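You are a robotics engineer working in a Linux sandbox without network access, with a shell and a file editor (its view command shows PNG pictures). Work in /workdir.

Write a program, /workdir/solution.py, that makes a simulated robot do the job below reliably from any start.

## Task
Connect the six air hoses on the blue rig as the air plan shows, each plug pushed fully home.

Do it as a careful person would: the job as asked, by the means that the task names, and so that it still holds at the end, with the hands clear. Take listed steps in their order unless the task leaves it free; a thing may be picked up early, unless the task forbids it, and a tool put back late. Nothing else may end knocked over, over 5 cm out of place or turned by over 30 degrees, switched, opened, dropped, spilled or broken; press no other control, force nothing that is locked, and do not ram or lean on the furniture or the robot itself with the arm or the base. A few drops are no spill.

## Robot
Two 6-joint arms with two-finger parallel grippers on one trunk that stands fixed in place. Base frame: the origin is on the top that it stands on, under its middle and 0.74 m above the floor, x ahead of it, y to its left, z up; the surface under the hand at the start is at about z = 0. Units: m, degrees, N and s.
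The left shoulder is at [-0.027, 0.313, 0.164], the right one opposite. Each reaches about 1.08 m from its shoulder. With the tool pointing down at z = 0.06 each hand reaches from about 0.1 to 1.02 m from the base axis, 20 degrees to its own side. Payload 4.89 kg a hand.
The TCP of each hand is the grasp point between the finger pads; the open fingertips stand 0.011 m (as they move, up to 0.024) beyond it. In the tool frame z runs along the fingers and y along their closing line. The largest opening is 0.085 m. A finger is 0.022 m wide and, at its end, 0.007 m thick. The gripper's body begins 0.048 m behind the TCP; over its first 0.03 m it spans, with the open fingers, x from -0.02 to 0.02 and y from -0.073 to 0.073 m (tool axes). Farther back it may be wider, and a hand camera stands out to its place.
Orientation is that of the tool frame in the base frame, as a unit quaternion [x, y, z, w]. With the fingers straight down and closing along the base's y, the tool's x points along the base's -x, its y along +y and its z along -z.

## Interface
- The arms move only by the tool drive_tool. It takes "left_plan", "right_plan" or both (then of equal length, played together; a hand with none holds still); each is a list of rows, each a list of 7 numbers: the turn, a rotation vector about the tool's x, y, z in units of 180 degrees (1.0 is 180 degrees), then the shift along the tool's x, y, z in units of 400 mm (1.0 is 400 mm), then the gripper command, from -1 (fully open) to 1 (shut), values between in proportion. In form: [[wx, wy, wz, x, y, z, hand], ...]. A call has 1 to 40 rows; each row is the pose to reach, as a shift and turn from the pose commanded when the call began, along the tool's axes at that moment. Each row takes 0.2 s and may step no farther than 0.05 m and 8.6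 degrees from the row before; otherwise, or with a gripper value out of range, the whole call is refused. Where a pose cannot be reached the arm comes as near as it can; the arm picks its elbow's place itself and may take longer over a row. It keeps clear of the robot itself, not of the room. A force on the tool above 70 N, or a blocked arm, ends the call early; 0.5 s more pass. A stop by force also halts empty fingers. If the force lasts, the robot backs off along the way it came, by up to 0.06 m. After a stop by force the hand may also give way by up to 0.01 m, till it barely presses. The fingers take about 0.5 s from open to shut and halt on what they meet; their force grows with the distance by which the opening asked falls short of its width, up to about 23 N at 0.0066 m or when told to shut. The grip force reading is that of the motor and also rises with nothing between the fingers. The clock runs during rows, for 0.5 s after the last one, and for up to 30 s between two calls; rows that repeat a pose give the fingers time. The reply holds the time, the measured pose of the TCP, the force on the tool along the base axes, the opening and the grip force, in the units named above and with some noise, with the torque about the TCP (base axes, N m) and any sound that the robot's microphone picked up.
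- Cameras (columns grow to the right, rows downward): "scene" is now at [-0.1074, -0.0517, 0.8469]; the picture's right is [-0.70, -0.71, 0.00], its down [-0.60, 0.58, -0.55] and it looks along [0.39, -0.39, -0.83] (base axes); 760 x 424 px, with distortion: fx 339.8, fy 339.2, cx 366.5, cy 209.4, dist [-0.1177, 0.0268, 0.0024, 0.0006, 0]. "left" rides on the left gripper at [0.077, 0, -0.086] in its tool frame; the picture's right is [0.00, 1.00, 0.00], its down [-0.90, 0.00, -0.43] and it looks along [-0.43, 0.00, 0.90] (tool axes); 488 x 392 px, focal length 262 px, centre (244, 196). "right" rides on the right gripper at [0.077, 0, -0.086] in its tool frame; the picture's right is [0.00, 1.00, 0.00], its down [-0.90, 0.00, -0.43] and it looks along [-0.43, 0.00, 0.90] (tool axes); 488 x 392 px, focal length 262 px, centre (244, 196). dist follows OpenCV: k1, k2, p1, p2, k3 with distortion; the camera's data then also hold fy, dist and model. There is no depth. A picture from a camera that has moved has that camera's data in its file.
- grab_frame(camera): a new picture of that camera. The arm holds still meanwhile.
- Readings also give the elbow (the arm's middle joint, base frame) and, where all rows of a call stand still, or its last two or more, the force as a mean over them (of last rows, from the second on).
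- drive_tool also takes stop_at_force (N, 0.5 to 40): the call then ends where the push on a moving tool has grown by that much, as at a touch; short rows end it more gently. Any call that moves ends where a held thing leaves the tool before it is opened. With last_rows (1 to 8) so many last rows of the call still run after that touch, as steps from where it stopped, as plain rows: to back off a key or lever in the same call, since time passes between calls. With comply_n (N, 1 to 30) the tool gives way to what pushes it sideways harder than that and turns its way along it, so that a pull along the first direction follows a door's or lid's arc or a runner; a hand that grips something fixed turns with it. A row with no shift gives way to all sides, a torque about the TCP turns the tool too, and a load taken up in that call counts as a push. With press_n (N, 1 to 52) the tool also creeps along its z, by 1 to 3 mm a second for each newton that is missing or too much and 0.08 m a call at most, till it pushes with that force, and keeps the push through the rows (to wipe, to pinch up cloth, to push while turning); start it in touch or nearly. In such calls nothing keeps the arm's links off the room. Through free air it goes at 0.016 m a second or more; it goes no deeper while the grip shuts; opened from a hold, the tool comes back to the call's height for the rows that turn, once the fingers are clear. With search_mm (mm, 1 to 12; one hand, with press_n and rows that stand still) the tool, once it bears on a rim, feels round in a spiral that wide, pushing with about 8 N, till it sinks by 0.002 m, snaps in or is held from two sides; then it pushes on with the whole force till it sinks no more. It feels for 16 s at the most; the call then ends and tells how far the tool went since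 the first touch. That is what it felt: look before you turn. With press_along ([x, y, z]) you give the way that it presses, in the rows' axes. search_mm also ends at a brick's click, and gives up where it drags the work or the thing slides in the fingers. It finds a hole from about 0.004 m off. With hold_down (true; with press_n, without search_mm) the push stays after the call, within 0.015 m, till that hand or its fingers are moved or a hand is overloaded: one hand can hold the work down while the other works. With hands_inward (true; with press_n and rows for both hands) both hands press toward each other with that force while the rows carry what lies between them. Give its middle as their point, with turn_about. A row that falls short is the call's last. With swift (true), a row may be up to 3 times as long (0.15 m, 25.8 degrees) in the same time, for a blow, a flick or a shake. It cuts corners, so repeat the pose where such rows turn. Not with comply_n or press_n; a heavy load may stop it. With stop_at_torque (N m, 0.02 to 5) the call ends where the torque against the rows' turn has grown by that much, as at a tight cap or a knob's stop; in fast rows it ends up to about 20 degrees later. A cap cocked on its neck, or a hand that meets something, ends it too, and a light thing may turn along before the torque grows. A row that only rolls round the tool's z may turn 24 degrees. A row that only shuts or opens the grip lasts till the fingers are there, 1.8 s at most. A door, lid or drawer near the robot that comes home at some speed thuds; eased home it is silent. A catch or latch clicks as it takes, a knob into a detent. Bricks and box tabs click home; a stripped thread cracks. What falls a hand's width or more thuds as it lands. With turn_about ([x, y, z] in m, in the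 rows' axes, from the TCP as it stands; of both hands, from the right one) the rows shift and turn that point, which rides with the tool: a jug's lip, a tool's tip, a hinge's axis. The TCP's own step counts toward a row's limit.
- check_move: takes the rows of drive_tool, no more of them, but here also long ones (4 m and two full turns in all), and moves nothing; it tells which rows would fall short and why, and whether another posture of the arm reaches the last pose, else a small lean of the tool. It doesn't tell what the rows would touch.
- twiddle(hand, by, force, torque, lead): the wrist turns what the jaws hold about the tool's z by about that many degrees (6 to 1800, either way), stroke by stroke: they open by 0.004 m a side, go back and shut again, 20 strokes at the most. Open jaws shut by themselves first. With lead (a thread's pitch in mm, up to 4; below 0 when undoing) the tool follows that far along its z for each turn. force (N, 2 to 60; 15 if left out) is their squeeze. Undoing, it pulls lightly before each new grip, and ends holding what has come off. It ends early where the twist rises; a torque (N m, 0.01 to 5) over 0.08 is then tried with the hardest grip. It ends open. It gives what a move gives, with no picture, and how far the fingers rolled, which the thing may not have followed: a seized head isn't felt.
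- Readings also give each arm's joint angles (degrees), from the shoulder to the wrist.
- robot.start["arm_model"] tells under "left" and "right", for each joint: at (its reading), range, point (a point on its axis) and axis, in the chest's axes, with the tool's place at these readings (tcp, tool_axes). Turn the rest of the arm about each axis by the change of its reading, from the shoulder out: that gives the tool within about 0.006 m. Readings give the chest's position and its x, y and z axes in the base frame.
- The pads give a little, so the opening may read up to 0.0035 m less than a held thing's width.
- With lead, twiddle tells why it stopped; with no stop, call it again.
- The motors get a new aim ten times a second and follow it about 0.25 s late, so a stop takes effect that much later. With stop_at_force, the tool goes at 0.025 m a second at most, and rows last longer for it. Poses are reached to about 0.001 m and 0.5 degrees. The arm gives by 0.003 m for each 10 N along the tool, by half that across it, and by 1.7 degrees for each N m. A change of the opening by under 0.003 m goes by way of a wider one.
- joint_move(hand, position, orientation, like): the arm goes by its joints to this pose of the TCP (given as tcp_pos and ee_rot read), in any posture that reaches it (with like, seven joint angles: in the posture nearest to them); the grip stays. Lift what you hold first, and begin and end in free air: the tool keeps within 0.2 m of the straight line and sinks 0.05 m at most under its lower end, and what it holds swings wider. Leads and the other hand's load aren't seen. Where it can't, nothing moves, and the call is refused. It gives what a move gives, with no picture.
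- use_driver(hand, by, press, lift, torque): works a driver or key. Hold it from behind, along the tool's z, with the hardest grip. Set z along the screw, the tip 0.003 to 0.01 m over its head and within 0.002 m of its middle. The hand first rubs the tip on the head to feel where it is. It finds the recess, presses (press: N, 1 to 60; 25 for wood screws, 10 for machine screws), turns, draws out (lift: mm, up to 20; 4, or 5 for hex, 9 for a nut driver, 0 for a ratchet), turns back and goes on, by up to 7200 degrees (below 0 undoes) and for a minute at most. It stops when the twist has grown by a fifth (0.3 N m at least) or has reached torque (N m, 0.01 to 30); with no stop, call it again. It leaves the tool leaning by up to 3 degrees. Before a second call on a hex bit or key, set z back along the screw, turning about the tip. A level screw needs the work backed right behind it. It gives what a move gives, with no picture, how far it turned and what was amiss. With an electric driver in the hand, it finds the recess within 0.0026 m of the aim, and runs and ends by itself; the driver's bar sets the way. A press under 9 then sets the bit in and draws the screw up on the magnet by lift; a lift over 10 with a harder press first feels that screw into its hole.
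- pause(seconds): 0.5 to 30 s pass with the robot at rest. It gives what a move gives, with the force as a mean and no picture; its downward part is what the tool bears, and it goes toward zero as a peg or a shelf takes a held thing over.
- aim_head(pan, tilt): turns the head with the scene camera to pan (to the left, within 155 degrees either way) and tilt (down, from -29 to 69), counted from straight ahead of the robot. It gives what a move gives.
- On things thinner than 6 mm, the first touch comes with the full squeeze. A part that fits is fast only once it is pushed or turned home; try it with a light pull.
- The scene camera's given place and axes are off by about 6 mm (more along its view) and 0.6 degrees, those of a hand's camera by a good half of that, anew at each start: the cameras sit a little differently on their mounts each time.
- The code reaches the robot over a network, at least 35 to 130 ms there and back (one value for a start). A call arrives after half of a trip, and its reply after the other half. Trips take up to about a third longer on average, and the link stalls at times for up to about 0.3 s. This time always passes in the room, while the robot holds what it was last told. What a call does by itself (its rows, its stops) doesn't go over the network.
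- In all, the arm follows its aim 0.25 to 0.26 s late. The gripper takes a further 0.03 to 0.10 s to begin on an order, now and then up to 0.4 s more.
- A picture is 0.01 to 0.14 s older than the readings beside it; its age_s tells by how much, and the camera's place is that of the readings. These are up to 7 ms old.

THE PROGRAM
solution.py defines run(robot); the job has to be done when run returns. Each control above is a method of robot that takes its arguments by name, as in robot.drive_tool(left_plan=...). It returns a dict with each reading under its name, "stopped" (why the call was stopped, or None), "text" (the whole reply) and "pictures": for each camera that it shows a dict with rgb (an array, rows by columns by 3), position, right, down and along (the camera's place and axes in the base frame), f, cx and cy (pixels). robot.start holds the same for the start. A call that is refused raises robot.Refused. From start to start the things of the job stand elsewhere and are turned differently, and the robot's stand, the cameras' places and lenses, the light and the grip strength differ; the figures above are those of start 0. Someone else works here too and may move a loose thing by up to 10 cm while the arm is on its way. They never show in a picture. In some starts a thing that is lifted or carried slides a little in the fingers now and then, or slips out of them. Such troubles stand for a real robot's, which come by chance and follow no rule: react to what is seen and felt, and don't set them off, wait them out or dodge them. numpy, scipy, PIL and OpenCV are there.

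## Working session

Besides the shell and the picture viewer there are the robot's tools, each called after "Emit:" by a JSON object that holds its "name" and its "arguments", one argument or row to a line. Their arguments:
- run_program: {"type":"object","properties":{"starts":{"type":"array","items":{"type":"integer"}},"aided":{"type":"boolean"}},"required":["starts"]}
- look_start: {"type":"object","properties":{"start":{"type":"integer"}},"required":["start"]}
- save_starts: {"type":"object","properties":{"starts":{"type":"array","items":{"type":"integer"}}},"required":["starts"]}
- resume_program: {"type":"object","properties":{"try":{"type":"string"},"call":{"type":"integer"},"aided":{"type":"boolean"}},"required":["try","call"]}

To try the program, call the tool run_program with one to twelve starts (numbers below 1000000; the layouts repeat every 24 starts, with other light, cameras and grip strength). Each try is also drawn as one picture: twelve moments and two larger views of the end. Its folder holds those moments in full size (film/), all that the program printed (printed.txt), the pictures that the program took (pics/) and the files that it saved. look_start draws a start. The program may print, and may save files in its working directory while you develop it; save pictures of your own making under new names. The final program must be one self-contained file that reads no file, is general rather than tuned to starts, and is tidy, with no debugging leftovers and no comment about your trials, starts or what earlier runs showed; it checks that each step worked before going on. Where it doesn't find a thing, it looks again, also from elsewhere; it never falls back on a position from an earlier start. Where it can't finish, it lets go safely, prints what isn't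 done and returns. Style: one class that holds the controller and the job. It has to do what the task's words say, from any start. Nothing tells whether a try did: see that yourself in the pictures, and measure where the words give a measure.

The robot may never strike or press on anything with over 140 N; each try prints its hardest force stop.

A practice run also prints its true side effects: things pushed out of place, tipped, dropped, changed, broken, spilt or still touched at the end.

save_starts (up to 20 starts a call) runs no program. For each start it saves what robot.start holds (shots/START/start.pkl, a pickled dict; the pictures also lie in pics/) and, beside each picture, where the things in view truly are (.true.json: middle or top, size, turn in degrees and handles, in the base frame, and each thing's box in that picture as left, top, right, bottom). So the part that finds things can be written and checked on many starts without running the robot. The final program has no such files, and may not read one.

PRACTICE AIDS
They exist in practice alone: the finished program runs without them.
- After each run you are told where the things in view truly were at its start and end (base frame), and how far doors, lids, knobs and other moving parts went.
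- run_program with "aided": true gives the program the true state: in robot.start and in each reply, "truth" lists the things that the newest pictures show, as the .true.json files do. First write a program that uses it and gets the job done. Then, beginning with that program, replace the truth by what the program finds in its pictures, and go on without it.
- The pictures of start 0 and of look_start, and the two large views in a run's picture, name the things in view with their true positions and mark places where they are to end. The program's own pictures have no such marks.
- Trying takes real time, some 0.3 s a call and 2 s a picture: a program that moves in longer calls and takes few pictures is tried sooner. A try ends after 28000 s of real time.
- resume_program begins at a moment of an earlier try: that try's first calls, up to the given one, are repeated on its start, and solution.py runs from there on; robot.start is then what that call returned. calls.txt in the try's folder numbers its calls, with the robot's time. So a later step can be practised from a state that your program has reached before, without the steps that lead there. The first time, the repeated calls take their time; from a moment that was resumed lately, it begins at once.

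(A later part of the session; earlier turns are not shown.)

```bash
cd /workdir && cat src/c_plugs.py
```

```text
    # ------------------------------------------------------------------ finding plugs

    def tint(self, view, colour):
        """How much each pixel looks like this colour, from 0 to 1."""
        if colour not in view.maps:
            rgb = cv2.GaussianBlur(view.rgb.astype(np.float32), (0, 0), 0.6) / self.white[view.camera]
            hue, saturation, value = cv2.split(cv2.cvtColor(rgb, cv2.COLOR_RGB2HSV))
            sheen = 1.5 / (value + 1) + 0.25 * ramp(np.abs(hue - TINTS["blue"][0]), 40, 20)
            if colour == "black":
                level = cv2.blur(cv2.morphologyEx(cv2.medianBlur(value, 5), cv2.MORPH_CLOSE, np.ones((35, 35))), (25, 25))
                level = np.maximum(level, 0.6 * np.median(value[view.clear > 0.5]))
                like = ramp(value / level, 0.8, 0.5) * ramp(saturation - sheen, 0.13, 0.06)
            elif colour == "blackest":
                darkest = cv2.erode(cv2.medianBlur(value, 5), cv2.getStructuringElement(cv2.MORPH_ELLIPSE, (17, 17)))
                like = self.tint(view, "black") * ramp(value / (darkest + 3), 1.9, 1.3)
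            elif colour == "steel":
                like = ramp(saturation - sheen, 0.13, 0.07)
            else:
                off = np.radians(hue - TINTS[colour][0])
                like = ramp(saturation * np.cos(off) / TINTS[colour][1], 0.3, 0.8)
                like *= ramp(saturation * np.abs(np.sin(off)), *((0.06, 0.025) if colour == "blue" else (0.16, 0.08)))
            view.maps[colour] = like.astype(np.float32)
        return view.maps[colour]

    def sleeve_votes(self, colour, views, points, blind):
        """How well a sleeve-sized blob with brass nearby shows at each point.

        A picture that doesn't see a point counts against it with the share given as blind.
        """
        votes, weights = 0, 0.05
        for view in views:
            pixels = project(view, points)
            seen = visible(view, points)
            if seen.max() < 0.5:
                continue
            scale = view.lens[0, 0] / np.median((points[seen > 0.5] - view.pos) @ view.rot[2])
            core, wide = (cv2.GaussianBlur(self.tint(view, name) * view.clear, (0, 0), scale * size)
                          for name, size in ((colour, 0.0035), (BESIDE[colour], 0.011)))
            reach = 2 * int(scale * 0.02) + 1
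            brass = cv2.dilate(cv2.GaussianBlur(self.tint(view, "brass"), (0, 0), scale * 0.002), np.ones((reach, reach)))
            weight = min(scale / 600, 1.5) ** 2
            votes = votes + weight * seen * sample((core - 0.7 * wide) * ramp(brass, -0.2, 0.5), pixels)
            weights = weights + weight * np.maximum(seen, blind)
        return votes / weights + np.zeros(len(points))

    def plug_scores(self, colour, views, shoulder, along, blind=0.0):
        """How well plugs at these poses fit the pictures, from 0 to 1."""
        sleeve = ((-0.0045, 0.0054), (0, 0.007), (0.0045, 0.0054), (-0.0105, 0), (0.0105, 0))
        spots = np.array([(t, *side) for side in sleeve for t in (-0.020, -0.012, -0.004)]
                         + [(t, 0, 0.0037) for t in (0.011, 0.018, 0.025)]
                         + [(-0.0285, -0.0015, 0.004), (-0.0285, 0.0015, 0.004), (-0.039, 0, 0.003)])
        total, weights = 0, 0.05
        for view in views:
            across = cross(along, unit(shoulder - view.pos))
            axes = np.stack([along, unit(across), cross(along, unit(across))], -2)
            points = shoulder[..., None, :] + spots @ axes
            pixels = project(view, points)
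            like = sample(self.tint(view, colour), pixels)
            rows = like[..., :9].reshape(like.shape[:-1] + (3, 3)).mean(-1)
            stray = sample(self.tint(view, BESIDE[colour]), pixels[..., 9:18, :])
            fill = 0.5 * rows.mean(-1) + 0.5 * np.minimum(rows[..., 0], rows[..., 2])
            brass = sample(self.tint(view, "brass"), pixels[..., 18:20, :]).mean(-1)
            clear = visible(view, points[..., [0, 1, 18, 15, 16, 17], :])
            steel = sample(self.tint(view, "steel"), pixels[..., 15:18, :]) * (1 - 0.7 * stray[..., 6:])
            steel = (0.5 + (steel - 0.5) * clear[..., 3:]).mean(-1)
            score = (fill * (1 - 0.6 * stray[..., :6].mean(-1)) * ramp(brass, -0.25, 0.7) * ramp(steel, -0.7, 0.6)
                     * ramp(like[..., 20], -2, 0.5))
            seen = clear[..., :3].min(-1) * ramp(np.linalg.norm(across, axis=-1), 0, 0.7)
            weight = np.minimum(0.45 / np.linalg.norm(shoulder - view.pos, axis=-1), 1.5) ** 2
            total, weights = total + weight * seen * score, weights + weight * np.maximum(seen, blind)
        return total / weights

    @staticmethod
    def draw_plug(sight, eye, shoulder, along, blur):
        """Which share of each line of sight meets the plug's stem, sleeve, cone and first bit of hose."""
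        cosine = sight @ along
        sine = np.sqrt(np.maximum(1 - cosine ** 2, 0.02))
        offset = shoulder - eye
        aside = np.abs(sight @ cross(offset, along)) / sine
        place = (cosine * (sight @ offset) - offset @ along) / sine ** 2
        shares = []
        for start, end, radius in (STEM, SLEEVE, CONE, STUB):
            cap = np.abs(cosine) * np.sqrt(np.maximum(radius ** 2 - aside ** 2, 0))
            edges = (radius - aside, (place - start) * sine + cap, (end - place) * sine + cap)
            shares.append(np.prod([0.5 + 0.5 * np.tanh(edge / blur) for edge in edges], 0))
        rest = 1.0
        for k in (3, 2, 1, 0) if offset @ along > 0 else (0, 1, 2, 3):
            shares[k], rest = shares[k] * rest, rest * (1 - shares[k])
        return shares

    def fit_plug(self, colour, views, shoulder, along, prior):
        """Refines a plug's pose against the pictures; prior(shoulder, along) gives further errors to keep small."""
        for softness in (2.0, 0.9):
            patches = []
            for view in views:
                scale = view.lens[0, 0] / max((shoulder - view.pos) @ view.rot[2], 0.05)
                ends = np.clip(project(view, shoulder + np.outer([-0.028, 0.008], along)), -999, 999).round().astype(int)
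                area = cv2.line(np.zeros(view.clear.shape, np.uint8), *map(tuple, ends.tolist()), 1, int(0.024 * scale) + 2)
                v, u = np.nonzero(area * (view.clear > 0.9) * (view.range > np.linalg.norm(shoulder - view.pos) - 0.03))
                keep = (u + v) % 2 == 0 if len(u) > 1200 else slice(None)
                u, v = u[keep], v[keep]
                if len(u) < 30:
                    continue
                sight, blur = rays(view, np.stack([u, v], -1)), softness / scale
                weight = 1 - self.draw_plug(sight, view.pos, shoulder + 0.001 * along, along, blur)[0] * (colour == "black")
                for name in [name for name in self.seated if self.seated[name] == colour]:
                    weight *= ramp(sum(self.draw_plug(sight, view.pos, self.port(name, view.camera), -UP, 0.001)), 0.2, 0.02)
                maps = [self.tint(view, name)[v, u] for name in (colour, BESIDE[colour], "brass")]
                patches.append((view.pos, sight, blur, weight, *maps))
            base, axes = shoulder, frame(along, np.roll(along, 1) + 0.3)

            def pose(x):
                return base + x[:3] * 0.001, unit(axes @ [x[3] * 0.03, x[4] * 0.03, 1])

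            def errors(x):
                out = [prior(*pose(x)), 0.02 * x]
                for eye, sight, blur, weight, like, stray, brass in patches:
                    _, sleeve, cone, stub = self.draw_plug(sight, eye, *pose(x), blur)
                    if colour == "yellow":
                        out += [weight * (sleeve + stub + cone - np.maximum(like, brass))]
                    else:
                        excess = (sleeve + stub) * (1 - like) - (1 - sleeve - stub) * stray
                        out += [weight * excess, 0.7 * weight * (cone - brass)]
                return np.concatenate(out)

            shoulder, along = pose(least_squares(errors, np.zeros(5), max_nfev=12, xtol=1e-2, ftol=1e-3).x)
        return shoulder, along

    @staticmethod
    def lying_prior(lying):
        return lambda shoulder, along: (shoulder[2] + along[2] * np.array([0, -0.024]) - 0.007) / (0.002 if lying else 1.0)

    def find_plugs(self, colour, views, centre, size, lying, count=6):
        """The plugs of one colour that the pictures show in a box, best first."""
        step = max(0.003, np.sqrt(size[0] * size[1]) / (110 if lying else 55))
        axes = [c + np.arange(-s, s + 1e-6, step) for c, s in zip(centre, size)]
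        points = np.stack(np.meshgrid(*axes), -1).reshape(-1, 3)
        seated = self.seated_plugs(views[-1].camera)
        points = points[np.minimum(np.minimum(self.off_rig(points), points[:, 2]), off_spheres(points, seated)) > 0.003]
        blind = 0.0 if lying else 0.5
        votes = self.sleeve_votes(colour, views, points, blind)
        if lying:
            ways = heading(np.arange(0, 360, 10))
        else:
            height = np.linspace(-0.998, 0.6, 350)
            ways = heading(137.508 * np.arange(350)) * np.sqrt(1 - height[:, None] ** 2) + UP * height[:, None]
        shifts = np.array([0.006, 0.009, 0.012, 0.015, 0.018])[:, None, None]
        guesses = []
        for _ in range(3 * count):
            if votes.max() < 0.12:
                break
            middle = points[votes.argmax()]
            votes[np.linalg.norm(points - middle, axis=1) < 0.011] = 0
            shoulders, alongs = np.broadcast_arrays(middle + shifts * ways, ways)
            scores = self.plug_scores(colour, views, shoulders, alongs, blind)
            k = np.unravel_index(scores.argmax(), scores.shape)
            guesses.append((scores[k], shoulders[k], alongs[k]))

        plugs = []
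        for score, shoulder, along in sorted(guesses, key=lambda guess: -guess[0])[:count]:
            if score > 0.15:
                shoulder, along = self.fit_plug(colour, views, shoulder, along, self.lying_prior(lying))
                score = float(self.plug_scores(colour, views, shoulder, along, blind))
                plugs.append(plug_at(colour, *laid_flat(shoulder, along, 0.0025), score))
        plugs.sort(key=lambda plug: -plug.score)
        return [plug for k, plug in enumerate(plugs) if plug.score > 0.3 and off_spheres(plug.middle, seated) > 0.002
                and all(np.linalg.norm(plug.middle - other.middle) > 0.011 for other in plugs[:k])]

    def hose_evidence(self, colour, views, points, ways):
        """How well a thin line of this colour shows at these points and runs these ways, from 0 to 1."""
        total, weights = 0, 0.05
        for view in views:
            across = 0.008 * unit(cross(ways, points - view.pos))
            middle, left, right = sample(self.tint(view, colour), project(view, [points, points + across, points - across]))
            weight = visible(view, points) * np.minimum(0.45 / np.linalg.norm(points - view.pos, axis=-1), 1.2) ** 2
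            total, weights = total + weight * np.sqrt(np.maximum(middle - 0.5 * (left + right), 0)), weights + weight
        return (total / weights) ** 2

    def trace(self, plug, twin, views):
        """Follows a hose through the pictures from one of its plugs, toward the other if that is known."""
        count = 39
        step = HOSE_LENGTH / count
        bends = np.array([(0, 0, 1)] + [UP + np.tan(bend) * way for bend, number in ((0.12, 4), (0.26, 8), (0.45, 12), (0.68, 12))
                                        for way in heading(np.arange(number) * 360 / number)])
        views = sorted(views, key=lambda view: -visible(view, plug.shoulder - np.outer([0, 0.08, 0.16], plug.along)).sum()
                       / np.linalg.norm(view.pos - plug.shoulder))[:4]
        lines, ways, scores = (plug.shoulder + CONE[0] * plug.along)[None, None], -plug.along[None], np.zeros(1)
        for k in range(count):
            ways = unit(bends) @ frame(ways, UP + [1e-3, 0, 0]).transpose(0, 2, 1)
            points = lines[:, -1:] + step * ways
            points[..., 2] = np.maximum(points[..., 2], WIDTHS["hose"] / 2)
            ways = unit(points - lines[:, -1:])
            scores = scores[:, None] + self.hose_evidence(plug.colour, views, points, ways)
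            scores -= (bends[:, :2] ** 2).sum(-1) + 0.12 * ramp(points[..., 2], 0.003, 0.012)
            if twin is not None:
                rest = np.linalg.norm(points - twin.shoulder - CONE[0] * twin.along, axis=-1)
                scores -= 20 * np.maximum(rest - (count - k) * step, 0)
            order = np.argsort(-scores, None)[:2500]
            cells = np.hstack([points.reshape(-1, 3)[order] // 0.003, ways.reshape(-1, 3)[order] // 0.25]) @ 31.0 ** np.arange(6)
            keep = np.unravel_index(order[np.sort(np.unique(cells, return_index=True)[1])[:400]], scores.shape)
            lines, ways, scores = np.hstack([lines[keep[0]], points[keep][:, None]]), ways[keep], scores[keep]
        return lines[0]
```

```bash
cd /workdir && cat src/d_plan.py
```

```text
    # ------------------------------------------------------------------ choosing a grasp

    def arches(self, but=None):
        """The hoses off the table but one, as rows of x, y, z and how much it matters to push them."""
        stiffness = 1 + np.linspace(-1, 1, 31) ** 4
        return [np.column_stack([hose, stiffness * (1 if self.connected(colour) else 3)])
                for colour, hose in self.hoses.items() if colour != but]

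    def strewn(self, plug):
        """The loose hoses round something that is to be gripped, in the form of arches."""
        points = np.vstack([np.zeros((0, 3))] + [hose.outline[::2] for hose in self.lying.values()])
        aside = np.linalg.norm(cross(points - plug.middle, plug.along), axis=1)
        distance = np.linalg.norm(points - plug.middle, axis=1)
        points = points[(distance < 0.18) & ((aside > 0.005) | (distance > 0.06))]
        return [np.column_stack([points, np.full(len(points), 3)])] if len(points) else []

    @staticmethod
    def brushing(hand, q, hoses):
        """For rows of joint angles, a cost for how deeply the hand would push into these hoses."""
        part, centres, radius = arm_spheres(hand, q, GRASP_GAP)
        centres, reach = centres[..., part > 2, :], np.float32(radius[part > 2, None] + 0.007)
        camera = np.float32(1 + 0.7 * (arm_model(GRASP_GAP)[1][part > 2, 6:7] > 0.03))
        depths = [((reach - distances(centres, hose[:, :3])) * camera).max((-2, -3)) * hose[:, 3] for hose in hoses]
        return 30 * sum(depth.max(-1, initial=0) for depth in depths)

    def pose_costs(self, hand, points, rots, hoses, other=None):
        """For rows of poses that the hand passes through: how tight they are; infinite where one isn't possible.

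        The other arm counts as parked unless its joint angles are given.
        """
        q = inverse(hand, points, rots)
        fingertips = points[..., 2] + finger_reach(GRASP_GAP) * rots[..., 2, 2] - 0.012 * np.abs(rots[..., 2, 1])
        usable = ((q >= JOINT_LOW) & (q <= JOINT_HIGH)).all((-1, -2)) & (np.abs(np.diff(q, axis=-2)).max((-1, -2)) < 1)
        usable &= ((fingertips > 0) & (rots[..., 2, 2] < 0.3)).all(-1)
        q, out = q[usable], np.full(usable.shape, np.inf)
        if not usable.any():
            return out
        margins = self.margins(hand, q, GRASP_GAP, other=self.parking[OTHER[hand]] if other is None else other).min(-2)
        cost = 0.5 * ramp(margins[..., 2:9].min(-1), 0.025, 0) + 0.5 * ramp(np.abs(np.sin(q[..., 4])).min(-1), 0.55, 0.3)
        cost += 0.5 * ramp(np.minimum(q - JOINT_LOW, JOINT_HIGH - q).min((-1, -2)), 0.15, 0)
        cost += 0.4 * ramp(margins[..., [1, 10]].min(-1), 0.004, 0)
        free = margins.min(-1) >= 0
        cost[free] += self.brushing(hand, q[free], hoses)
        out[usable] = np.where(free, cost, np.inf)
        return out

    def ground(self, points):
        """The height of the rig or the table under these points."""
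        return np.max([box[4] * (box_distance((points - self.rig) * LEVEL - UP, box) < 0) for box in RIG_BOXES], 0)

    def grasps(self, hand, plug, part, hoses, other=None):
        """The ways in which a hand can go in to grip this part of a plug."""
        spot = plug.middle - 0.035 * (part == "hose") * plug.along
        height = spot[2] - self.ground(spot)
        depths = (0.012, 0.007) if height > 0.015 else (np.clip(height - 0.001, 0.002, 0.006),)
        grips = [(*grip_pose(part, *grip, depth), 0.3 * (depth < depths[0])) for grip in GRIPS[part] for depth in depths]
        at, axes, shallow = map(np.array, zip(*grips))
        frames = frame(plug.along, UP + [1e-3, 0, 0]) @ frame(UP, heading(np.arange(0, 360, 15)))
        way_in = at[:, None] - np.array([[0], [0.035], [LEAD_IN]]) * axes[:, None, :, 2]
        points, rots = plug.shoulder + way_in @ frames.transpose(0, 2, 1)[:, None], frames[:, None] @ axes
        costs = self.pose_costs(hand, points, rots[:, :, None], hoses, other) + shallow
        q = inverse(hand, points[:, :, 0], rots)
        return [SimpleNamespace(cost=costs[i, k], hand=hand, plug=plug, part=part, frame=frames[i], at=at[k], axes=axes[k],
                                q=q[i, k], ready=part != "hose") for i, k in np.argwhere(np.isfinite(costs))]

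    @remembered
    def fit_table(self, hold, port, second):
        """For each azimuth, the cost of pushing a plug held like this into a port, and the joint angles on the way."""
        home, upright, z = self.port(port, hold.hand), plug_frame(AZIMUTHS), hold.axes[:, 2]
        way = hold.at - np.vstack([np.outer(DESCENT, UP), RELEASE * z, RELEASE * z + 0.07 * unit(UP + z)])
        poses = home + way @ upright.transpose(0, 2, 1), (upright @ hold.axes)[:, None]
        hoses = self.arches(hold.plug.colour)
        hoses += [np.column_stack([hose_curve(self.port(twin_port(port)), -UP, home, -UP), np.full(31, 1.5)])] * second
        costs = self.pose_costs(hold.hand, *poses, hoses) + 0.2 * abs(z[2] - 0.7)
        costs += sum(0.8 * ramp(heading(AZIMUTHS) @ side, 0.7, 1) for name, side in self.blocked if name == port)
        return costs, np.nan_to_num(inverse(hold.hand, *poses))

    @remembered
    def fit_goals(self, hold, helper=None):
        """Where a hand can go to fit its plug, with a helper's hand waiting near: costs, ports, joint angles of each."""
        hand, colour, rows = hold.hand, hold.plug.colour, []
        for port in self.free_ports(colour):
            costs, way = self.fit_table(hold, port, helper is None)
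            usable = np.flatnonzero(costs < costs.min() + 1.5)
            if helper is None:
                rows += [(costs[k], port, way[k, 0]) for k in usable]
            elif len(usable):
                later = min(np.sort(self.fit_table(usual_hold(hand, colour, "sleeve", grip), twin_port(port), True)[0])[:2].mean()
                            for grip in GRIPS["sleeve"])
                q, waiting = self.waiting_places(helper, port)
                bearings = unit((self.held_pose(helper, q)[0] - self.port(port)) * LEVEL)
                for k in usable[::len(usable) // 15 + 1] if len(q) and np.isfinite(later) else []:
                    apart = arms_apart(hand, way[k, [0, -1], None], GRASP_GAP, q, GRASP_GAP).min(0)
                    total = costs[k] + later + waiting + ramp(apart, 0.05, 0) + ramp(bearings @ heading(AZIMUTHS[k]), 0.1, 0.9)
                    rows += [(total[i], port, way[k, 0], q[i]) for i in np.argsort(total + 99 * (apart < 0.003))[:8] if apart[i] > 0.003]
        rows = sorted(rows, key=lambda row: row[0])[:100]
        return [np.array(column) for column in zip(*rows)] or [np.zeros(0)]

    def fitting_cost(self, hand, colour, hold=None):
        """The least cost of fitting the free plugs of a hose with this hand, the next of them with this hold."""
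        helper = [] if self.home(colour) else [usual_hold(OTHER[hand], colour, "stem", (0, 1))]
        holds = [hold] if hold else [usual_hold(hand, colour, "sleeve", grip) for grip in GRIPS["sleeve"]]
        return min(np.append(self.fit_goals(hold, *helper)[0], [9, 9])[:2].mean() for hold in holds)

    def clutter(self, option, views):
        """How much of other hoses and plugs shows where the fingers would come down."""
        tips = option.at[2] + finger_reach(GRASP_GAP) * option.axes[2, 2]
        beside = option.plug.shoulder + np.array([(-0.003, y, tips + z) for y in (-0.02, -0.016, -0.012, 0.012, 0.016, 0.02)
                                                  for z in np.arange(-0.015, 0.016, 0.003)]) @ option.frame.T
        shares = [np.max([sample(self.tint(view, colour), project(view, beside)) for colour in PLAN], 0).mean()
                  for view in views if visible(view, beside).mean() > 0.9]
        return min(shares, default=0.05)

    def misses(self, option):
        """How often a grasp like this one has failed."""
        return sum(old.hand == option.hand and np.linalg.norm(old.plug.middle - option.plug.middle) < 0.012
                   and old.frame[:, 0] @ option.frame[:, 0] > 0.8 for old in self.missed)

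    def handles(self, hose):
        """Places along a lying hose, each as the plug that would be gripped there by its hose."""
        found = []
        for k in range(3, len(hose.line) - 3, 2):
            point, along = hose.line[k], hose.ways[k] * (1 if 2 * k > len(hose.line) else -1)
            if point[2] < 0.009:
                point, along = point * LEVEL + WIDTHS["hose"] / 2 * UP, unit(along * LEVEL)
            tail = HOSE_LENGTH * max(k / len(hose.line), 1 - k / len(hose.line))
            if hose.seen[k] > 0.4:
                found.append(plug_at(hose.plugs[0].colour, point + 0.047 * along, along, 0.8 * hose.seen[k], tail=tail))
        return found

    def choose_pick(self, hands, colour, views):
        """The best way to pick up a hose, or the free end of one; it also settles which hand is to fit the plugs."""
        plugs = [self.loose[colour]] if colour in self.loose else self.lying[colour].plugs
        ideal = {hand: self.fitting_cost(hand, colour) for hand in self.rig_fit}
        for parts in (("sleeve", "stem"), ("sleeve", "stem", "hose")):
            options = []
            for hand, part in product(hands, parts):
                fitter = {"sleeve": hand, "stem": OTHER[hand], "hose": min(ideal, key=ideal.get)}[part]
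                if ideal.get(fitter, 9) > min(ideal.values()) + 3:
                    continue
                for plug in plugs + (self.handles(self.lying[colour]) if part == "hose" and colour in self.lying else []):
                    for option in self.grasps(hand, plug, part, self.arches() + self.strewn(plug)):
                        option.fitter, later = fitter, ideal[fitter] + {"sleeve": PASSING, "stem": 0.2, "hose": 2 * PASSING}[part]
                        if part == "sleeve":
                            option.ready = self.fitting_cost(hand, colour, option) < later
                            later = min(later, self.fitting_cost(hand, colour, option))
                        option.cost += later + self.stem_cost(option) + 1 - plug.score + 1.2 * self.misses(option)
                        options.append(option)
            options = sorted(options, key=lambda option: option.cost)[:30]
            for option in options if colour in self.lying else []:
                option.cost += 8 * self.clutter(option, views)
            options.sort(key=lambda option: option.cost)
            best = next((option for option in options if self.lifting(option, option.q) is not None), None)
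            if best and best.cost < min(ideal.values()) + 2 * PASSING:
                break
        return best

    @staticmethod
    def stem_cost(option):
        """How much a grip on the stem is in the way of the hand that is to take the sleeve."""
        return (option.part == "stem") * (0.3 * (option.axes[2, 0] < 0) + 0.5 * max(option.axes[2, 2], 0))

    def catches(self, hand, plug, other, twist):
        """The ways for the empty hand to take the plug that the other one offers at these joint angles, best first."""
        colour, giver = plug.colour, self.held[OTHER[hand]]
        hose = np.column_stack([self.hose_to(plug, other), np.full(31, 3)])
        options = self.grasps(hand, plug, "sleeve" if hand == self.fitter else "stem", self.arches(colour) + [hose], other)
        for option in options:
            option.later = self.fitting_cost(hand, colour, option) if hand == self.fitter else 0
            option.cost += option.later + self.stem_cost(option) + self.misses(option)
            option.cost += 0.02 * np.abs(option.q - self.joints(hand)).max() ** 2
        options.sort(key=lambda option: option.cost)
        sides = [option.frame.tobytes() for option in options]
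        options = [option for k, option in enumerate(options) if sides[:k].count(sides[k]) < 3 and option.later < 9][:30]
        for option in options:
            starts = [(option, option.q)] + [(giver, other)] * (not self.home(colour))
            starts.sort(key=lambda start: start[0].hand != self.fitter)
            if starts[0][0].hand == self.fitter and all(hold.ready for hold, _ in starts):
                option.cost += min([entry[0] for entry in self.fittings(starts, twist, 8)], default=9) - option.later
        return sorted(options, key=lambda option: option.cost)

    # ------------------------------------------------------------------ choosing where to carry a plug

    def free_ports(self, colour):
        return [name for name in PLAN[colour] if name not in self.seated]

    def connected(self, colour):
        return not self.free_ports(colour)

    def home(self, colour):
        """The plugs of a hose that are home, each as its shoulder and axes."""
        return [(self.port(name), plug_frame(0)) for name in PLAN[colour] if name in self.seated]

    @staticmethod
    def held_pose(hold, q):
        """The shoulder and axes of a held plug at these joint angles."""
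        p, rot = forward(hold.hand, q)
        axes = rot @ hold.axes.T
        return p - axes @ hold.at, axes

    def offered(self, hold, q):
        """The plug that a hand offers to the other: the one it holds if the first is home, else the one that hangs."""
        (shoulder, axes), plug = self.held_pose(hold, q), hold.plug
        if self.home(plug.colour):
            return plug_at(plug.colour, shoulder, axes[:, 2], doubt=0.025)
        return plug_at(plug.colour, hanging_from(shoulder, axes[:, 2], plug.tail), -UP, doubt=0.09)

    def hose_to(self, plug, q=None):
        """The curve of a hose from its plug that is home, or else is held at these joint angles, to this one."""
        ends = self.home(plug.colour) or [self.held_pose(hold, self.joints(hand) if q is None else q)
                                          for hand, hold in self.held.items()]
        return hose_curve(ends[0][0], ends[0][1][:, 2], plug.shoulder, plug.along)

    def strain(self, moves):
        """For holds with rows of joint angles along the first axis: the length of hose needed, and the twist gained."""
        ends = self.home(moves[0][0].plug.colour) + [self.held_pose(hold, q) for hold, q in moves]
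        if len(ends) < 2:
            return np.zeros(moves[0][1].shape[:-1]), np.zeros(moves[0][1].shape[1:-1])
        length, angle = hose_strain(*ends)
        return length + HOSE_LENGTH - min(hold.plug.tail for hold, _ in moves), wrap(np.diff(angle, axis=0)).sum(0)

    def move_costs(self, moves, twist, weight):
        """For holds with their joint angles and goals: the cost of going there straight, and the hose's twist then."""
        t = np.linspace(0, 1, 17).reshape((-1,) + (1,) * moves[0][2].ndim)
        length, gained = self.strain([(hold, q + t * (goals - q)) for hold, q, goals in moves])
        travel = sum(np.abs((goals - q) * JOINT_WEIGHT).max(-1) ** 2 for _, q, goals in moves)
        return 0.04 * travel + weight * (twist + gained) ** 2 + ramp(length.max(0), 0.28, 0.4), twist + gained

    def fittings(self, starts, twist, count):
        """From holds with their joint angles, the fitter's first: so many goals over a port, with that port; best first."""
        if not len(self.fit_goals(*[hold for hold, _ in starts])[0]):
            return []
        costs, ports, *goals = self.fit_goals(*[hold for hold, _ in starts])
        costs = costs + self.move_costs([(*start, goal) for start, goal in zip(starts, goals)], twist, 0.15)[0]
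        best = np.argsort(costs)[:count]
        if len(starts) == 2:
            own, other = [q + np.linspace(0.1, 0.9, 6)[:, None, None] * (goal[best] - q) for (_, q), goal in zip(starts, goals)]
            costs[best] += ramp(arms_apart(starts[0][0].hand, own, GRASP_GAP, other, GRASP_GAP), 0, -0.06).sum(0) / 3
        return [(costs[k], {hold.hand: goal[k] for (hold, _), goal in zip(starts, goals)}, str(ports[k]))
                for k in best[np.argsort(costs[best])]]

    def poises(self, hold, shoulders, frames, other=None):
        """Of these poses for a held plug, the possible ones: their joint angles and costs."""
        points, rots = shoulders + frames @ hold.at, frames @ hold.axes
        way = points[:, None] - np.array([[0], [LEAD_IN]]) * rots[:, None, :, 2]
        costs = self.pose_costs(hold.hand, way, rots[:, None], self.arches(hold.plug.colour), other)
        q, costs = inverse(hold.hand, points, rots)[np.isfinite(costs)], costs[np.isfinite(costs)]
        solid, soft = self.load_margins(hold, q, False)
        return q[solid > 0.02], (costs + 1.5 * ramp(soft, 0.05, 0))[solid > 0.02]

    @remembered
    def waiting_places(self, hold, port):
        """Where a hand can hold its plug while the other plug of the hose goes down into a port."""
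        bearing, out, height, swing, pitch, roll = self.rng.uniform((0, 0.06, 0.13, -70, 0, 0), (360, 0.24, 0.3, 70, 100, 360),
                                                                    (9000, 6)).T
        shoulders = self.port(port) * LEVEL + out[:, None] * heading(bearing) + height[:, None] * UP
        frames = plug_frame(bearing + swing, pitch, roll)
        needed = [hose_strain((self.port(port) + rise * UP, plug_frame(0)), (shoulders, frames))[0] for rise in (0, DESCENT[0])]
        keep = np.max(needed, 0) < hold.plug.tail - 0.045
        q, costs = self.poises(hold, shoulders[keep], frames[keep])
        best = np.argsort(costs + self.rng.uniform(0, 0.5, len(q)))[:160]
        return q[best], costs[best]

    def showing_places(self, hold):
        """Where a hand can hold its plug so that the other one hangs in the open, best low over the bare table."""
        samples = self.rng.uniform((0.22, -0.35, 0.17, 0, 85, 0), (self.rig[0] + 0.2, 0.35, 0.4, 360, 150, 360), (6000, 6))
        tips, frames = samples[:, :3] - STEM[1] * UP, plug_frame(*samples[:, 3:].T)
        keep = np.min([self.off_rig(tips), self.off_card(tips), off_spheres(tips, self.hose_points(hold.plug.colour)),
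                       off_spheres(tips, MAST) - 0.08], 0) > 0.12
        q, costs = self.poises(hold, (samples[:, :3] - hanging_from(0, frames[..., 2], hold.plug.tail))[keep], frames[keep])
        shoulders = self.held_pose(hold, q)[0]
        below = shoulders * LEVEL
        bare = np.min([self.off_rig(below), self.off_card(below), off_spheres(below, self.feet()), below[:, 1] - self.rig[1] + 0.45], 0)
        return q, costs + 0.6 * ramp(bare, 0.15, 0) + shoulders[:, 2] - 0.4

    def meetings(self, hold):
        """Goals for a hand at which the other one can take the plug that it offers, best first."""
        hand, seats = hold.hand, [name for name in PLAN[hold.plug.colour] if name in self.seated]
        q, costs = self.waiting_places(hold, *seats) if seats else self.showing_places(hold)
        travel, twists = self.move_costs([(hold, self.joints(hand), q)], self.twist, 0.03)
        costs, found = costs + travel, []
        for k in np.argsort(costs + self.rng.uniform(0, 0.6, len(q)))[:40]:
            options = self.catches(OTHER[hand], self.offered(hold, q[k]), q[k], twists[k])
            if options:
                found.append((costs[k] + np.mean([option.cost for option in options[:3]]) + 1 / len(options), {hand: q[k]}))
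            if len(found) == 16:
                break
        return sorted(found, key=lambda entry: entry[0])

    def partings(self, hold):
        """Goals for both hands at which this plug is held where it would hang from the other anyway, best first."""
        keeper, found = self.held[OTHER[hold.hand]], []
        q, costs = self.showing_places(keeper)
        costs = costs + 0.04 * np.abs((q - self.joints(keeper.hand)) * JOINT_WEIGHT).max(-1) ** 2
        for k in np.argsort(costs)[:16]:
            shoulder, axes = self.held_pose(keeper, q[k])
            frames = plug_frame(*self.rng.uniform(0, (360, 45, 360), (150, 3)).T)
            own, total = self.poises(hold, hanging_from(shoulder, axes[:, 2], hold.plug.tail) + 0.015 * UP, frames, q[k])
            if len(own):
                moves = [(hold, self.joints(hold.hand), own), (keeper, self.joints(keeper.hand), q[k, None])]
                total += costs[k] + self.move_costs(moves, self.twist, 0.05)[0]
                found.append((total.min(), {hold.hand: own[total.argmin()], keeper.hand: q[k]}))
        return sorted(found, key=lambda entry: entry[0])

    # ------------------------------------------------------------------ carrying

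    def load_margins(self, hold, q, hanging):
        """The free distance of a held plug, and of one that hangs from it, from solid things and from other hoses."""
        shoulder, axes = self.held_pose(hold, q)
        load, width = [shoulder + t * axes[..., 2] for t in (-0.01, 0.012, 0.028)], [0.008] * 3
        if hanging:
            far = hanging_from(shoulder, axes[..., 2], hold.plug.tail) - STEM[1] * UP
            load, width = load + [shoulder + t * (far - shoulder) for t in (0.5, 0.75, 1)], width + [0.04] * 3
        load = np.stack(load, -2)
        fixed = np.vstack([self.seated_plugs(hold.hand), MAST] + [self.body(hand)[:4] for hand in HANDS]
                          + [self.body(hand) for hand in HANDS if hand not in self.held])
        solid = np.min([self.off_rig(load), self.off_card(load), load[..., 2], off_spheres(load, fixed)], 0)
        return (solid - width).min(-1), (off_spheres(load, self.hose_points(hold.plug.colour)) - width).min(-1)

    def carry_margins(self, steps, room):
        """The margins of the arms that hold a hose, of its plugs, and of its length, for rows of their joint angles."""
        moves = [(self.held[hand], q) for hand, q in steps.items()]
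        hanging = len(self.free_ports(moves[0][0].plug.colour)) > len(moves)
        columns = [HOSE_LENGTH - 0.025 - self.strain(moves)[0]]
        for hold, q in moves:
            solid, soft = self.load_margins(hold, q, hanging)
            columns += [self.margins(hold.hand, q, room=room, other=steps.get(OTHER[hold.hand]), but=hold.plug.colour),
                        solid, soft if room else solid]
        return np.column_stack(columns)

    def lifting(self, hold, q):
        """Steps that raise a plug from these joint angles till it, or one that hangs from it, is clear; None if none do."""
        hand, (shoulder, _), (p, rot) = hold.hand, self.held_pose(hold, q), forward(hold.hand, q)
        outward = unit((p - self.body(hand)[0, :3]) * LEVEL)
        drifts = [heading(180) * 0.45] * int(self.off_card(shoulder) < 0.15) + [0 * outward, 0.2 * outward, -0.3 * outward]
        heights = (0.118, 0.105, shoulder[2] + 0.01) if self.home(hold.plug.colour) else (0.32, 0.22, 0.13, 0.05)
        for height, drift in product(heights, drifts):
            rise = height - shoulder[2]
            if rise < 0.009:
                return q[None]
            steps = inverse(hand, p + np.linspace(0.008 * UP, rise * (UP + drift), 20), rot[None])
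            free = self.clearance(hand, steps, gap=WIDTHS["sleeve"], other=self.parking[OTHER[hand]])
            if free.min() > -0.002 and np.abs(np.diff(steps, axis=0)).max() < 0.5:
                return steps
        return None

    def plan_carry(self, entries):
        """The first of these goals to which there is a way that doesn't wind the hose up, and the steps of that way."""
        for room, turns, count in ((0.015, 120, 3), (0.003, 200, 5), (0.0, 300, 8)):
            for entry in entries[:count]:
                hands = list(entry[1])

                def parted(q):
                    return {hand: q[:, 6 * k:6 * k + 6] for k, hand in enumerate(hands)}

                start, goal = np.concatenate([self.joints(hand) for hand in hands]), np.concatenate(list(entry[1].values()))
                steps = self.route(start, goal, np.tile(JOINT_WEIGHT, len(hands)), lambda q: self.carry_margins(parted(q), room), turns)
                if steps is not None:
                    twist = self.twist + self.strain([(self.held[hand], q) for hand, q in parted(steps).items()])[1]
                    if abs(twist) < max(4.2, abs(self.twist)) or not room:
                        return entry, parted(steps), twist
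        raise Failed("no way to carry the hose on")
```

```bash
cd /workdir && cat src/e_job.py
```

```text
    # ------------------------------------------------------------------ finding the hoses

    def use(self, hand, gap):
        """Gives this hand the room to work, unless the other one holds a plug."""
        if OTHER[hand] not in self.held:
            self.park(OTHER[hand])
        self.working, self.gap[hand] = hand, gap

    def survey(self, side):
        """Pictures that cover the table on one side of the rig."""
        x, y = np.mgrid[-0.36:0.18:0.03, -0.015:0.53:0.03]
        spots = self.rig + np.stack([x, side * y, 0 * x + SLEEVE[2]], -1).reshape(-1, 3)
        spots = spots[np.min([self.off_rig(spots * LEVEL), self.off_card(spots), off_spheres(spots, self.feet())], 0) > 0.01]
        near, seen, tried = distances(spots, spots) < 0.16, np.zeros(len(spots)), np.zeros(len(spots))
        views = []
        for _ in range(5):
            need = np.interp(seen, (0, 1, 1.6), (1, 0.25, 0)) * 0.5 ** tried
            patch = near[np.argmax(near @ need)]
            if need[patch].sum() < 6:
                break
            targets = spots[patch & (need >= np.median(need[patch]))]
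            reach = {hand: np.linalg.norm(self.body(hand)[0, :2] - targets.mean(0)[:2]) for hand in self.rig_fit}
            for hand in sorted(reach, key=lambda hand: abs(reach[hand] - 0.4) + 0.15 * (hand != self.working)):
                self.use(hand, FULL_GAP)
                view = self.look_at(hand, targets, (0.38, 0.46), (55, 70, 88), lambda back, _: -2 * back[:, 2], 0.05)
                if view is not None:
                    views.append(view)
                    seen += visible(view, spots) * ramp(np.linalg.norm(spots - view.pos, axis=1), 0.7, 0.55)
                    break
            tried += patch
        return views

    def views_round(self, hand, targets, ranges, elevations, count):
        """Pictures of a wide place from several sides."""
        self.use(hand, FULL_GAP)
        views = []

        def cost(back, _):
            return sum(2 * ramp(back @ unit(view.pos - targets.mean(0)), 0.7, 1) for view in views) - back[:, 2]

        for _ in range(count):
            view = self.look_at(hand, targets, ranges, elevations, cost, 0.04)
            views += [view] * (view is not None)
        return views

    def find_hose(self, colour, views, centre, size):
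        """Finds a hose that lies loose, with its plugs and its line, and says whether it did."""
        plugs = self.find_plugs(colour, views, centre * LEVEL + SLEEVE[2] * UP, (*size, 0), True)
        if not plugs or plugs[0].score < 0.6:
            raised = self.find_plugs(colour, views, centre * LEVEL + 0.055 * UP, (*np.minimum(size, 0.22), 0.045), False)
            plugs = raised if raised and raised[0].score > max([0.5] + [plug.score for plug in plugs]) else plugs
        if not plugs or plugs[0].score < 0.4:
            self.lying.pop(colour, None)
            return False
        plugs = plugs[:1] + [plug for plug in plugs[1:] if np.linalg.norm(plug.middle - plugs[0].middle) < 0.25][:1]
        line = self.trace(plugs[0], plugs[1] if plugs[1:] and plugs[1].score > 0.5 else None, views)
        ways = unit(np.gradient(line, axis=0))
        seen = self.hose_evidence(colour, views, line, ways)
        sure = np.minimum(maximum_filter1d(seen, 3, origin=1), maximum_filter1d(seen, 3, origin=-1)) > 0.45
        sure &= distances(line, np.array([plug.shoulder + CONE[0] * plug.along for plug in plugs])).min(-1) > 0.009
        outline = [point + way * shift for point, way in zip(line[sure], ways[sure]) for shift in (-0.003, 0, 0.003)]
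        outline = np.array(outline + [plug.shoulder + t * plug.along for plug in plugs if plug.score > 0.5 or plug is plugs[0]
                                      for t in np.r_[-0.021:-0.002:0.003, 0.004:0.03:0.003]])
        self.lying[colour] = SimpleNamespace(plugs=plugs, line=line, ways=ways, seen=minimum_filter1d(seen, 3),
                                             outline=outline, under=[])
        return True

    def note_crossings(self, colour, views):
        """Records which hoses hide a bit of this one, in the pictures that look at that bit from most nearly above."""
        hose = self.lying[colour]
        weights = np.array([visible(view, hose.outline) * unit(view.pos - hose.outline)[:, 2] ** 8 for view in views])

        def share(name):
            like = [sample(self.tint(view, name), project(view, hose.outline)) for view in views]
            return (weights * like).sum(0) / (weights.sum(0) + 0.02)

        hose.under = [name for name, other in self.lying.items() if name != colour and np.any(
            (share(name) - share(colour) > 0.7) & (distances(hose.outline, other.outline).min(-1) < 0.025))]

    def find_hoses(self):
        """Surveys the table and the rig and finds all hoses that still lie there."""
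        first, second = (1, -1) if self.working == "left" else (-1, 1)
        self.overview = self.survey(first) + self.survey(second)
        self.overview += self.views_round(self.working, np.array([self.port(name) for name in PORTS]), (0.36, 0.44), (60, 85), 2)
        for colour in PLAN:
            if colour not in self.seated.values():
                self.find_hose(colour, self.overview, self.rig + (-0.04, 0.04, 0), (0.36, 0.57))
        for colour in self.lying:
            self.note_crossings(colour, self.overview)

    def close_views(self, hand, targets, preferred, elevations, views, count=2):
        """Adds pictures of a place, each from well apart of the others, till there are so many."""
        def cost(back, _):
            return preferred(back) + sum(3 * ramp(np.abs(back @ unit(view.pos - targets.mean(0))), 0.65, 0.95)
                                         for view in views)

        for _ in range(count - len(views)):
            view = self.look_at(hand, targets, (0.2, 0.25, 0.32), elevations, cost, room=0.02)
            views = views + [view] * (view is not None)
        if not views:
            raise Failed("no place to look from")
        return views

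    def sight_lying(self, colour):
        """Picks the hand for a hose on the table and takes a close look with it."""
        if colour not in self.lying:
            self.find_hoses()
        if colour not in self.lying:
            raise Failed("the %s hose was not found" % colour)
        hose, option = self.lying[colour], self.choose_pick(HANDS, colour, self.overview)
        hand, aim = (option.hand, option.plug) if option else (self.working, hose.plugs[0])
        targets = np.vstack([aim.middle] + [plug.middle for plug in hose.plugs] + [hose.outline[::len(hose.outline) // 3]])
        self.use(hand, FULL_GAP)
        views = self.close_views(hand, targets, lambda back: 1.5 * np.abs(back @ aim.along) - back[:, 2], (45, 60, 75, 88), [])
        if not self.find_hose(colour, views, hose.plugs[0].middle, (0.15, 0.15)):
            raise Failed("the %s hose is not where it was" % colour)
        self.note_crossings(colour, views)
        return hand, views

    def pinned(self, plug, views):
        """Whether two pictures from well apart both show the plug."""
        backs = np.reshape([unit(view.pos - plug.middle) for view in views
                            if self.plug_scores(plug.colour, [view], plug.shoulder, plug.along) > 0.5], (-1, 3))
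        return np.abs(backs @ backs.T).min(initial=1) < 0.9

    def sight_plug(self, hand, colour):
        """Measures the pose of a hose's free or offered plug, from close by. Returns the pictures, or None if it isn't there."""
        guess, views = self.loose[colour], []
        self.use(hand, GRASP_GAP)
        for count in (2, 3, 4, 5):
            targets = guess.shoulder + np.outer([0, -0.015, -0.03], guess.along)
            views = self.close_views(hand, targets, lambda back: 1.5 * (back @ guess.along) ** 2, (5, 20, 32, 45, 60, 80), views, count)
            plugs = self.find_plugs(colour, views, guess.middle, np.full(3, max(guess.doubt, 0.03)), False, 4)
            for plug in plugs:
                if self.pinned(plug, views):
                    self.note_loose(plug)
                    return views
            if plugs and plugs[0].score > 0.45:
                guess = plug_at(colour, plugs[0].shoulder, plugs[0].along, doubt=max(guess.doubt * 0.7, 0.03))
            elif count > 2:
                break
        return None

    def sight_loose(self, colour):
        """Picks the hand for the free end of a hose whose other plug is home and takes a close look with it."""
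        if colour not in self.loose:
            self.search_loose(colour)
        option = self.choose_pick(HANDS, colour, [])
        hand = option.hand if option else self.working
        views = self.sight_plug(hand, colour)
        if views is None:
            self.mistaken.append(self.loose.pop(colour).middle)
            raise Failed("the free %s plug was not where it was expected" % colour)
        return hand, views

    def search_loose(self, colour):
        """Looks for the free plug of a half connected hose everywhere within the hose's reach."""
        base = self.home(colour)[0][0] * LEVEL
        hand = min(self.rig_fit, key=lambda hand: np.linalg.norm(self.body(hand)[0, :3] - base) + 0.1 * self.rng.random())
        views = self.views_round(hand, base + 0.14 * heading(np.arange(0, 360, 30)) + 0.02 * UP, (0.4, 0.46), (50, 65, 85), 4)
        plugs = []
        for height, size, lying in ((0.07, (0.1, 0.1, 0.063), False), (0.07, (0.31, 0.31, 0.063), False), (0.007, (0.31, 0.31, 0), True)):
            plugs += self.find_plugs(colour, views, base + height * UP, size, lying, 5) if views else []
        if not plugs:
            raise Failed("the free %s plug was not found" % colour)
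        plug = max(plugs, key=lambda plug: plug.score - 0.25 * sum(np.linalg.norm(plug.middle - place) < 0.02 for place in self.mistaken))
        self.note_loose(plug_at(colour, plug.shoulder, plug.along, doubt=0.04))

    def note_loose(self, plug):
        """Records where the plug is that is to be taken next, and the hose that leads to it."""
        self.loose[plug.colour], self.hoses[plug.colour] = plug, self.hose_to(plug)

    def note_held(self):
        """Records where the hose in the hands is."""
        hold = list(self.held.values())[-1]
        colour = hold.plug.colour
        if len(self.held) == 1:
            self.note_loose(self.offered(hold, self.joints(hold.hand)))
        else:
            shoulder, axes = self.held_pose(hold, self.joints(hold.hand))
            self.loose.pop(colour, None)
            self.hoses[colour] = self.hose_to(plug_at(colour, shoulder, axes[:, 2]))

    # ------------------------------------------------------------------ handling a plug

    def sight_again(self, option, views):
        """The pose of what is to be gripped, from one more picture taken just before it."""
        plug, view = option.plug, self.look(option.hand)
        if plug.tail < HOSE_LENGTH:
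            shifts = np.arange(-0.008, 0.0081, 0.001)[:, None] * option.frame[:, 1]
            points = plug.shoulder + shifts[:, None] - np.outer([0.039, 0.047, 0.055], plug.along)
            scores = self.hose_evidence(plug.colour, [view], points, plug.along).mean(-1)
            shoulder, along, score = plug.shoulder + shifts[scores.argmax()], plug.along, scores.max()
        else:
            prior = self.lying_prior(plug.middle[2] < 0.01)
            shoulder, along = self.fit_plug(plug.colour, views + [view], plug.shoulder, plug.along, prior)
            score = sample(self.tint(view, plug.colour), project(view, shoulder - np.outer([0.005, 0.012, 0.019], along))).max()
            shoulder, along = laid_flat(shoulder, along, 0.0015)
        if score < 0.25 and visible(view, plug.middle) > 0.9:
            raise Failed("the %s hose is no longer there" % plug.colour)
        return shoulder, along

    def take(self, option, views):
        """Goes in to grip, and records how the thing sits in the fingers."""
        hand, rot = option.hand, option.frame @ option.axes
        self.use(hand, GRASP_GAP)
        try:
            self.go(hand, inverse(hand, option.plug.shoulder + option.frame @ option.at - LEAD_IN * rot[:, 2], rot), room=0.02)
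            shoulder, along = self.sight_again(option, views)
            axes = frame(along, option.frame[:, 0])
            goal, rot = shoulder + axes @ option.at, axes @ option.axes
            self.line(hand, goal - 0.03 * rot[:, 2], rot, hold=0, stop_at_force=8)
            if not self.line(hand, goal, step=0.005, hold=2, stop_at_force=8):
                self.line(hand, self.aim[hand][0] - 0.001 * rot[:, 2])
            p, rot = self.pose(hand)
            if np.linalg.norm(p - goal) < 0.004:
                self.line(hand, gap=0.0, hold=1)
            if not self.holds(option):
                self.let_go(hand)
                raise Failed("the %s hose was missed" % option.plug.colour)
        except Failed:
            self.missed.append(option)
            raise
        flat = [1, 0, 1]
        option.at, option.axes = (p - shoulder) @ axes * flat, frame(rot[:, 2] @ axes * flat, rot[:, 0] @ axes * flat)
        self.held[hand] = option

    def holds(self, hold):
        """Whether the fingers have what they were meant to take."""
        excess = self.state[hold.hand + "_finger_gap"] - WIDTHS[hold.part]
        return self.gap[hold.hand] == 0 and -0.0035 < excess < 0.0015

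    def let_go(self, hand):
        """Opens the fingers a little and takes them away."""
        self.held.pop(hand, None)
        self.line(hand, gap=GRASP_GAP - 0.002, hold=1)
        self.aim[hand] = self.pose(hand)
        self.shift(hand, -RELEASE * self.aim[hand][1][:, 2], hold=0, stop_at_force=8)
        self.withdraw(hand)

    def check_holds(self):
        """Notes which hands have lost their plug."""
        for hand, hold in list(self.held.items()):
            gap, colour = self.state[hand + "_finger_gap"], hold.plug.colour
            if gap < 0.002:
                self.let_go(hand)
                self.forget(colour)
                raise Failed("the %s hose slipped from the %s hand" % (colour, hand))
            if not self.holds(hold):
                hold.ready = False

    def forget(self, colour):
        """Records that a plug has left a hand and has gone where it would."""
        self.loose.pop(colour, None)
        if self.held:
            self.note_held()
        elif not self.home(colour):
            self.hoses.pop(colour, None)

    def haul(self, steps, speed=0.6):
        """Moves the hands that hold a hose through these steps."""
        whole = self.follow(steps, speed, list(self.held.values())[0].plug.colour)
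        self.check_holds()
        if self.state["stopped"]:
            self.withdraw(max(steps, key=lambda hand: np.linalg.norm(self.state[hand + "_contact_force"])))
            self.check_holds()
        self.note_held()
        if not whole:
            raise Failed("the hose was held up on the way")

    def carry(self, entries):
        """Takes the hose to the first of these goals that can be reached, and returns that entry."""
        entry, steps, twist = self.plan_carry(entries)
        self.haul(steps)
        self.twist = twist
        return entry

    def lift(self, hold):
        steps = self.lifting(hold, self.joints(hold.hand))
        if steps is not None and len(steps) > 1:
            self.haul({hold.hand: steps}, 0.4)

    def snapped(self):
        return "snap" in str(self.state.get("heard"))

    def push_home(self, hold, port):
        """Feels the held plug into its port and presses it till it snaps in. Says whether it did."""
        hand, home = hold.hand, self.port(port, hold.hand)
        axes = frame(-UP, self.aim[hand][1] @ hold.axes[0])
        seated, rot = home + axes @ hold.at, axes @ hold.axes
        for shift in (0, 0.006, -0.006):
            arrived = self.line(hand, seated + (STEM[1] + 0.005) * UP + shift * axes[:, 0], rot, step=0.01, hold=2, stop_at_force=8)
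            self.check_holds()
            if not arrived:
                break
            self.line(hand, hold=0, press_n=18, search_mm=6, press_along=(self.aim[hand][1].T @ -UP).tolist())
            height = self.pose(hand)[0][2] - seated[2]
            if not self.snapped() and height < 0.021:
                self.check_holds()
                self.line(hand, self.aim[hand][0] - (max(height, 0) + 0.006) * UP, step=0.002, stop_at_force=18)
            if self.snapped():
                return True
            self.check_holds()
            self.line(hand, self.aim[hand][0] + (STEM[1] + 0.006 - height) * UP, step=0.005, stop_at_force=12)
        self.line(hand, seated + DESCENT[0] * UP, step=0.01, stop_at_force=10)
        return False

    def set_down(self):
        """Lowers whatever the hands hold as far as they can go, and lets it go."""
        for hand, hold in list(self.held.items()):
            del self.held[hand]
            for _ in range(2):
                if not self.shift(hand, -0.35 * UP, stop_at_force=4):
                    break
            self.let_go(hand)
            self.forget(hold.plug.colour)

    # ------------------------------------------------------------------ the job

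    def pick_up(self, colour):
        """Takes a hose from the table, or its free end from wherever that has come to rest."""
        hand, views = (self.sight_loose if self.home(colour) else self.sight_lying)(colour)
        if colour != self.next_hose():
            return
        option = self.choose_pick([hand], colour, views)
        if option is None:
            raise Failed("no way to take the %s hose" % colour)
        self.take(option, views)
        self.fitter, self.twist = option.fitter, 0.0
        self.lying.pop(colour, None)

    def pass_on(self, hold):
        """One hand offers a plug and the other takes it."""
        colour, taker = hold.plug.colour, OTHER[hold.hand]
        self.twist *= len(self.home(colour))
        self.carry(self.meetings(hold))
        views = self.sight_plug(taker, colour)
        self.check_holds()
        if views is None:
            raise Failed("the offered %s plug was not seen" % colour)
        options = self.catches(taker, self.loose[colour], self.joints(hold.hand), self.twist)
        if not options:
            raise Failed("no way to take the offered %s plug" % colour)
        self.take(options[0], views)
        if self.home(colour):
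            self.let_go(hold.hand)
        self.note_held()

    def fit(self, hold):
        """Pushes a plug home, while the other hand holds the other end if that isn't home yet."""
        hand, colour, hold.ready = hold.hand, hold.plug.colour, False
        starts = [(self.held[name], self.joints(name)) for name in (hand, OTHER[hand]) if name in self.held]
        port = self.carry(self.fittings(starts, self.twist, 100))[2]
        if not self.push_home(hold, port):
            self.blocked.append((port, self.aim[hand][1] @ hold.axes[0]))
            raise Failed("the %s plug did not go in" % colour)
        self.seated[port] = colour
        del self.held[hand]
        if self.held:
            self.note_held()
        else:
            self.loose.pop(colour)
            self.hoses[colour] = hose_curve(self.port(port), -UP, self.port(twin_port(port)), -UP)
        self.let_go(hand)
        self.plans.clear()
        if not self.held:
            self.inspect()

    def work_on(self, colour):
        """Does the next step with a hose."""
        holds = sorted(self.held.values(), key=lambda hold: (hold.ready, hold.hand != self.fitter))
        if not holds:
            return self.pick_up(colour)
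        hold = holds[0]
        if len(holds) == 1:
            self.lift(hold)
            self.use(hold.hand, 0.0)
        if hold.ready and hold.hand == self.fitter and len(holds) == len(self.free_ports(colour)):
            self.fit(hold)
        elif len(holds) == 1:
            self.pass_on(hold)
        else:
            self.carry(self.partings(hold))
            self.let_go(hold.hand)
            self.note_held()

    def next_hose(self):
        """The hose to work on: one that is begun, else the next in the plan, unless another lies over its ports."""
        def rank(colour):
            return self.failures[colour] // 5 - 2 * len(self.home(colour))

        for hold in self.held.values():
            return hold.plug.colour
        waiting = [colour for colour in PLAN if not self.connected(colour) and self.failures[colour] < 20]
        if not waiting:
            return None
        first = min(waiting, key=rank)
        span = np.linspace(*[self.port(name)[:2] for name in PLAN[first]], 12)
        across = [colour for colour in waiting if colour in self.lying
                  and (distances(self.lying[colour].outline[:, :2], span).min(-1) < 0.025).sum() > 2]
        return min(across + [first], key=rank)

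    def prepare(self):
        self.find_rig()
        self.choose_parking()
        for hand in HANDS[::-1]:
            self.use(hand, FULL_GAP)
            self.calibrate(hand)
        if not self.rig_fit:
            raise Failed("the ports were not found")
        self.find_hoses()

    def connect_all(self):
        for _ in range(200):
            colour = self.next_hose()
            if colour is None:
                return
            try:
                self.work_on(colour)
            except (Failed, self.robot.Refused) as trouble:
                print("%s; trying again" % trouble)
                self.failures[colour] += 1
                self.plans.clear()
                if self.failures[colour] % 5 == 0:
                    self.set_down()

    def inspect(self):
        """Looks the rig over: notes how its hoses stand, and takes a plug that is not home as not connected."""
        hand, rises = self.working, np.arange(0.001, 0.032, 0.002)
        targets = np.array([self.port(name) + rise * UP for name in PORTS for rise in (0, 0.14)])
        views = self.views_round(hand, targets, (0.36, 0.42), (30, 45, 65), 4)
        if not views:
            return
        empty = [name for view in views for name in self.spot_ports(view, 0.003)]
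        for name, colour in list(self.seated.items()):
            shoulders = self.port(name, hand) + rises[:, None] * UP
            scores = self.plug_scores(colour, views, shoulders, 0 * shoulders - UP)
            if scores[:2].max() < (0.25 if name in empty else scores.max() - 0.3):
                print("the %s plug is not home in port %s" % (colour, name))
                del self.seated[name]
                self.loose.pop(colour, None)
                self.hoses.pop(colour, None)
                if self.home(colour):
                    self.note_loose(plug_at(colour, shoulders[scores.argmax()], -UP))
        for colour in filter(self.connected, PLAN):
            line = self.trace(*[plug_at(colour, self.port(name, hand), -UP) for name in PLAN[colour]], views)
            if self.hose_evidence(colour, views, line, unit(np.gradient(line, axis=0))).mean() > 0.25:
                self.hoses[colour] = line[np.linspace(0, len(line) - 1, 31).round().astype(int)]

    def run(self):
        try:
            self.prepare()
            self.connect_all()
        except (Failed, self.robot.Refused) as trouble:
            print("giving up: %s" % trouble)
        self.set_down()
        for hand in self.parking:
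            self.park(hand)
        left = [colour for colour in PLAN if not self.connected(colour)]
        print("not connected: " + ", ".join(left) if left else "all six hoses are connected")


def run(robot):
    HoseJob(robot).run()
```

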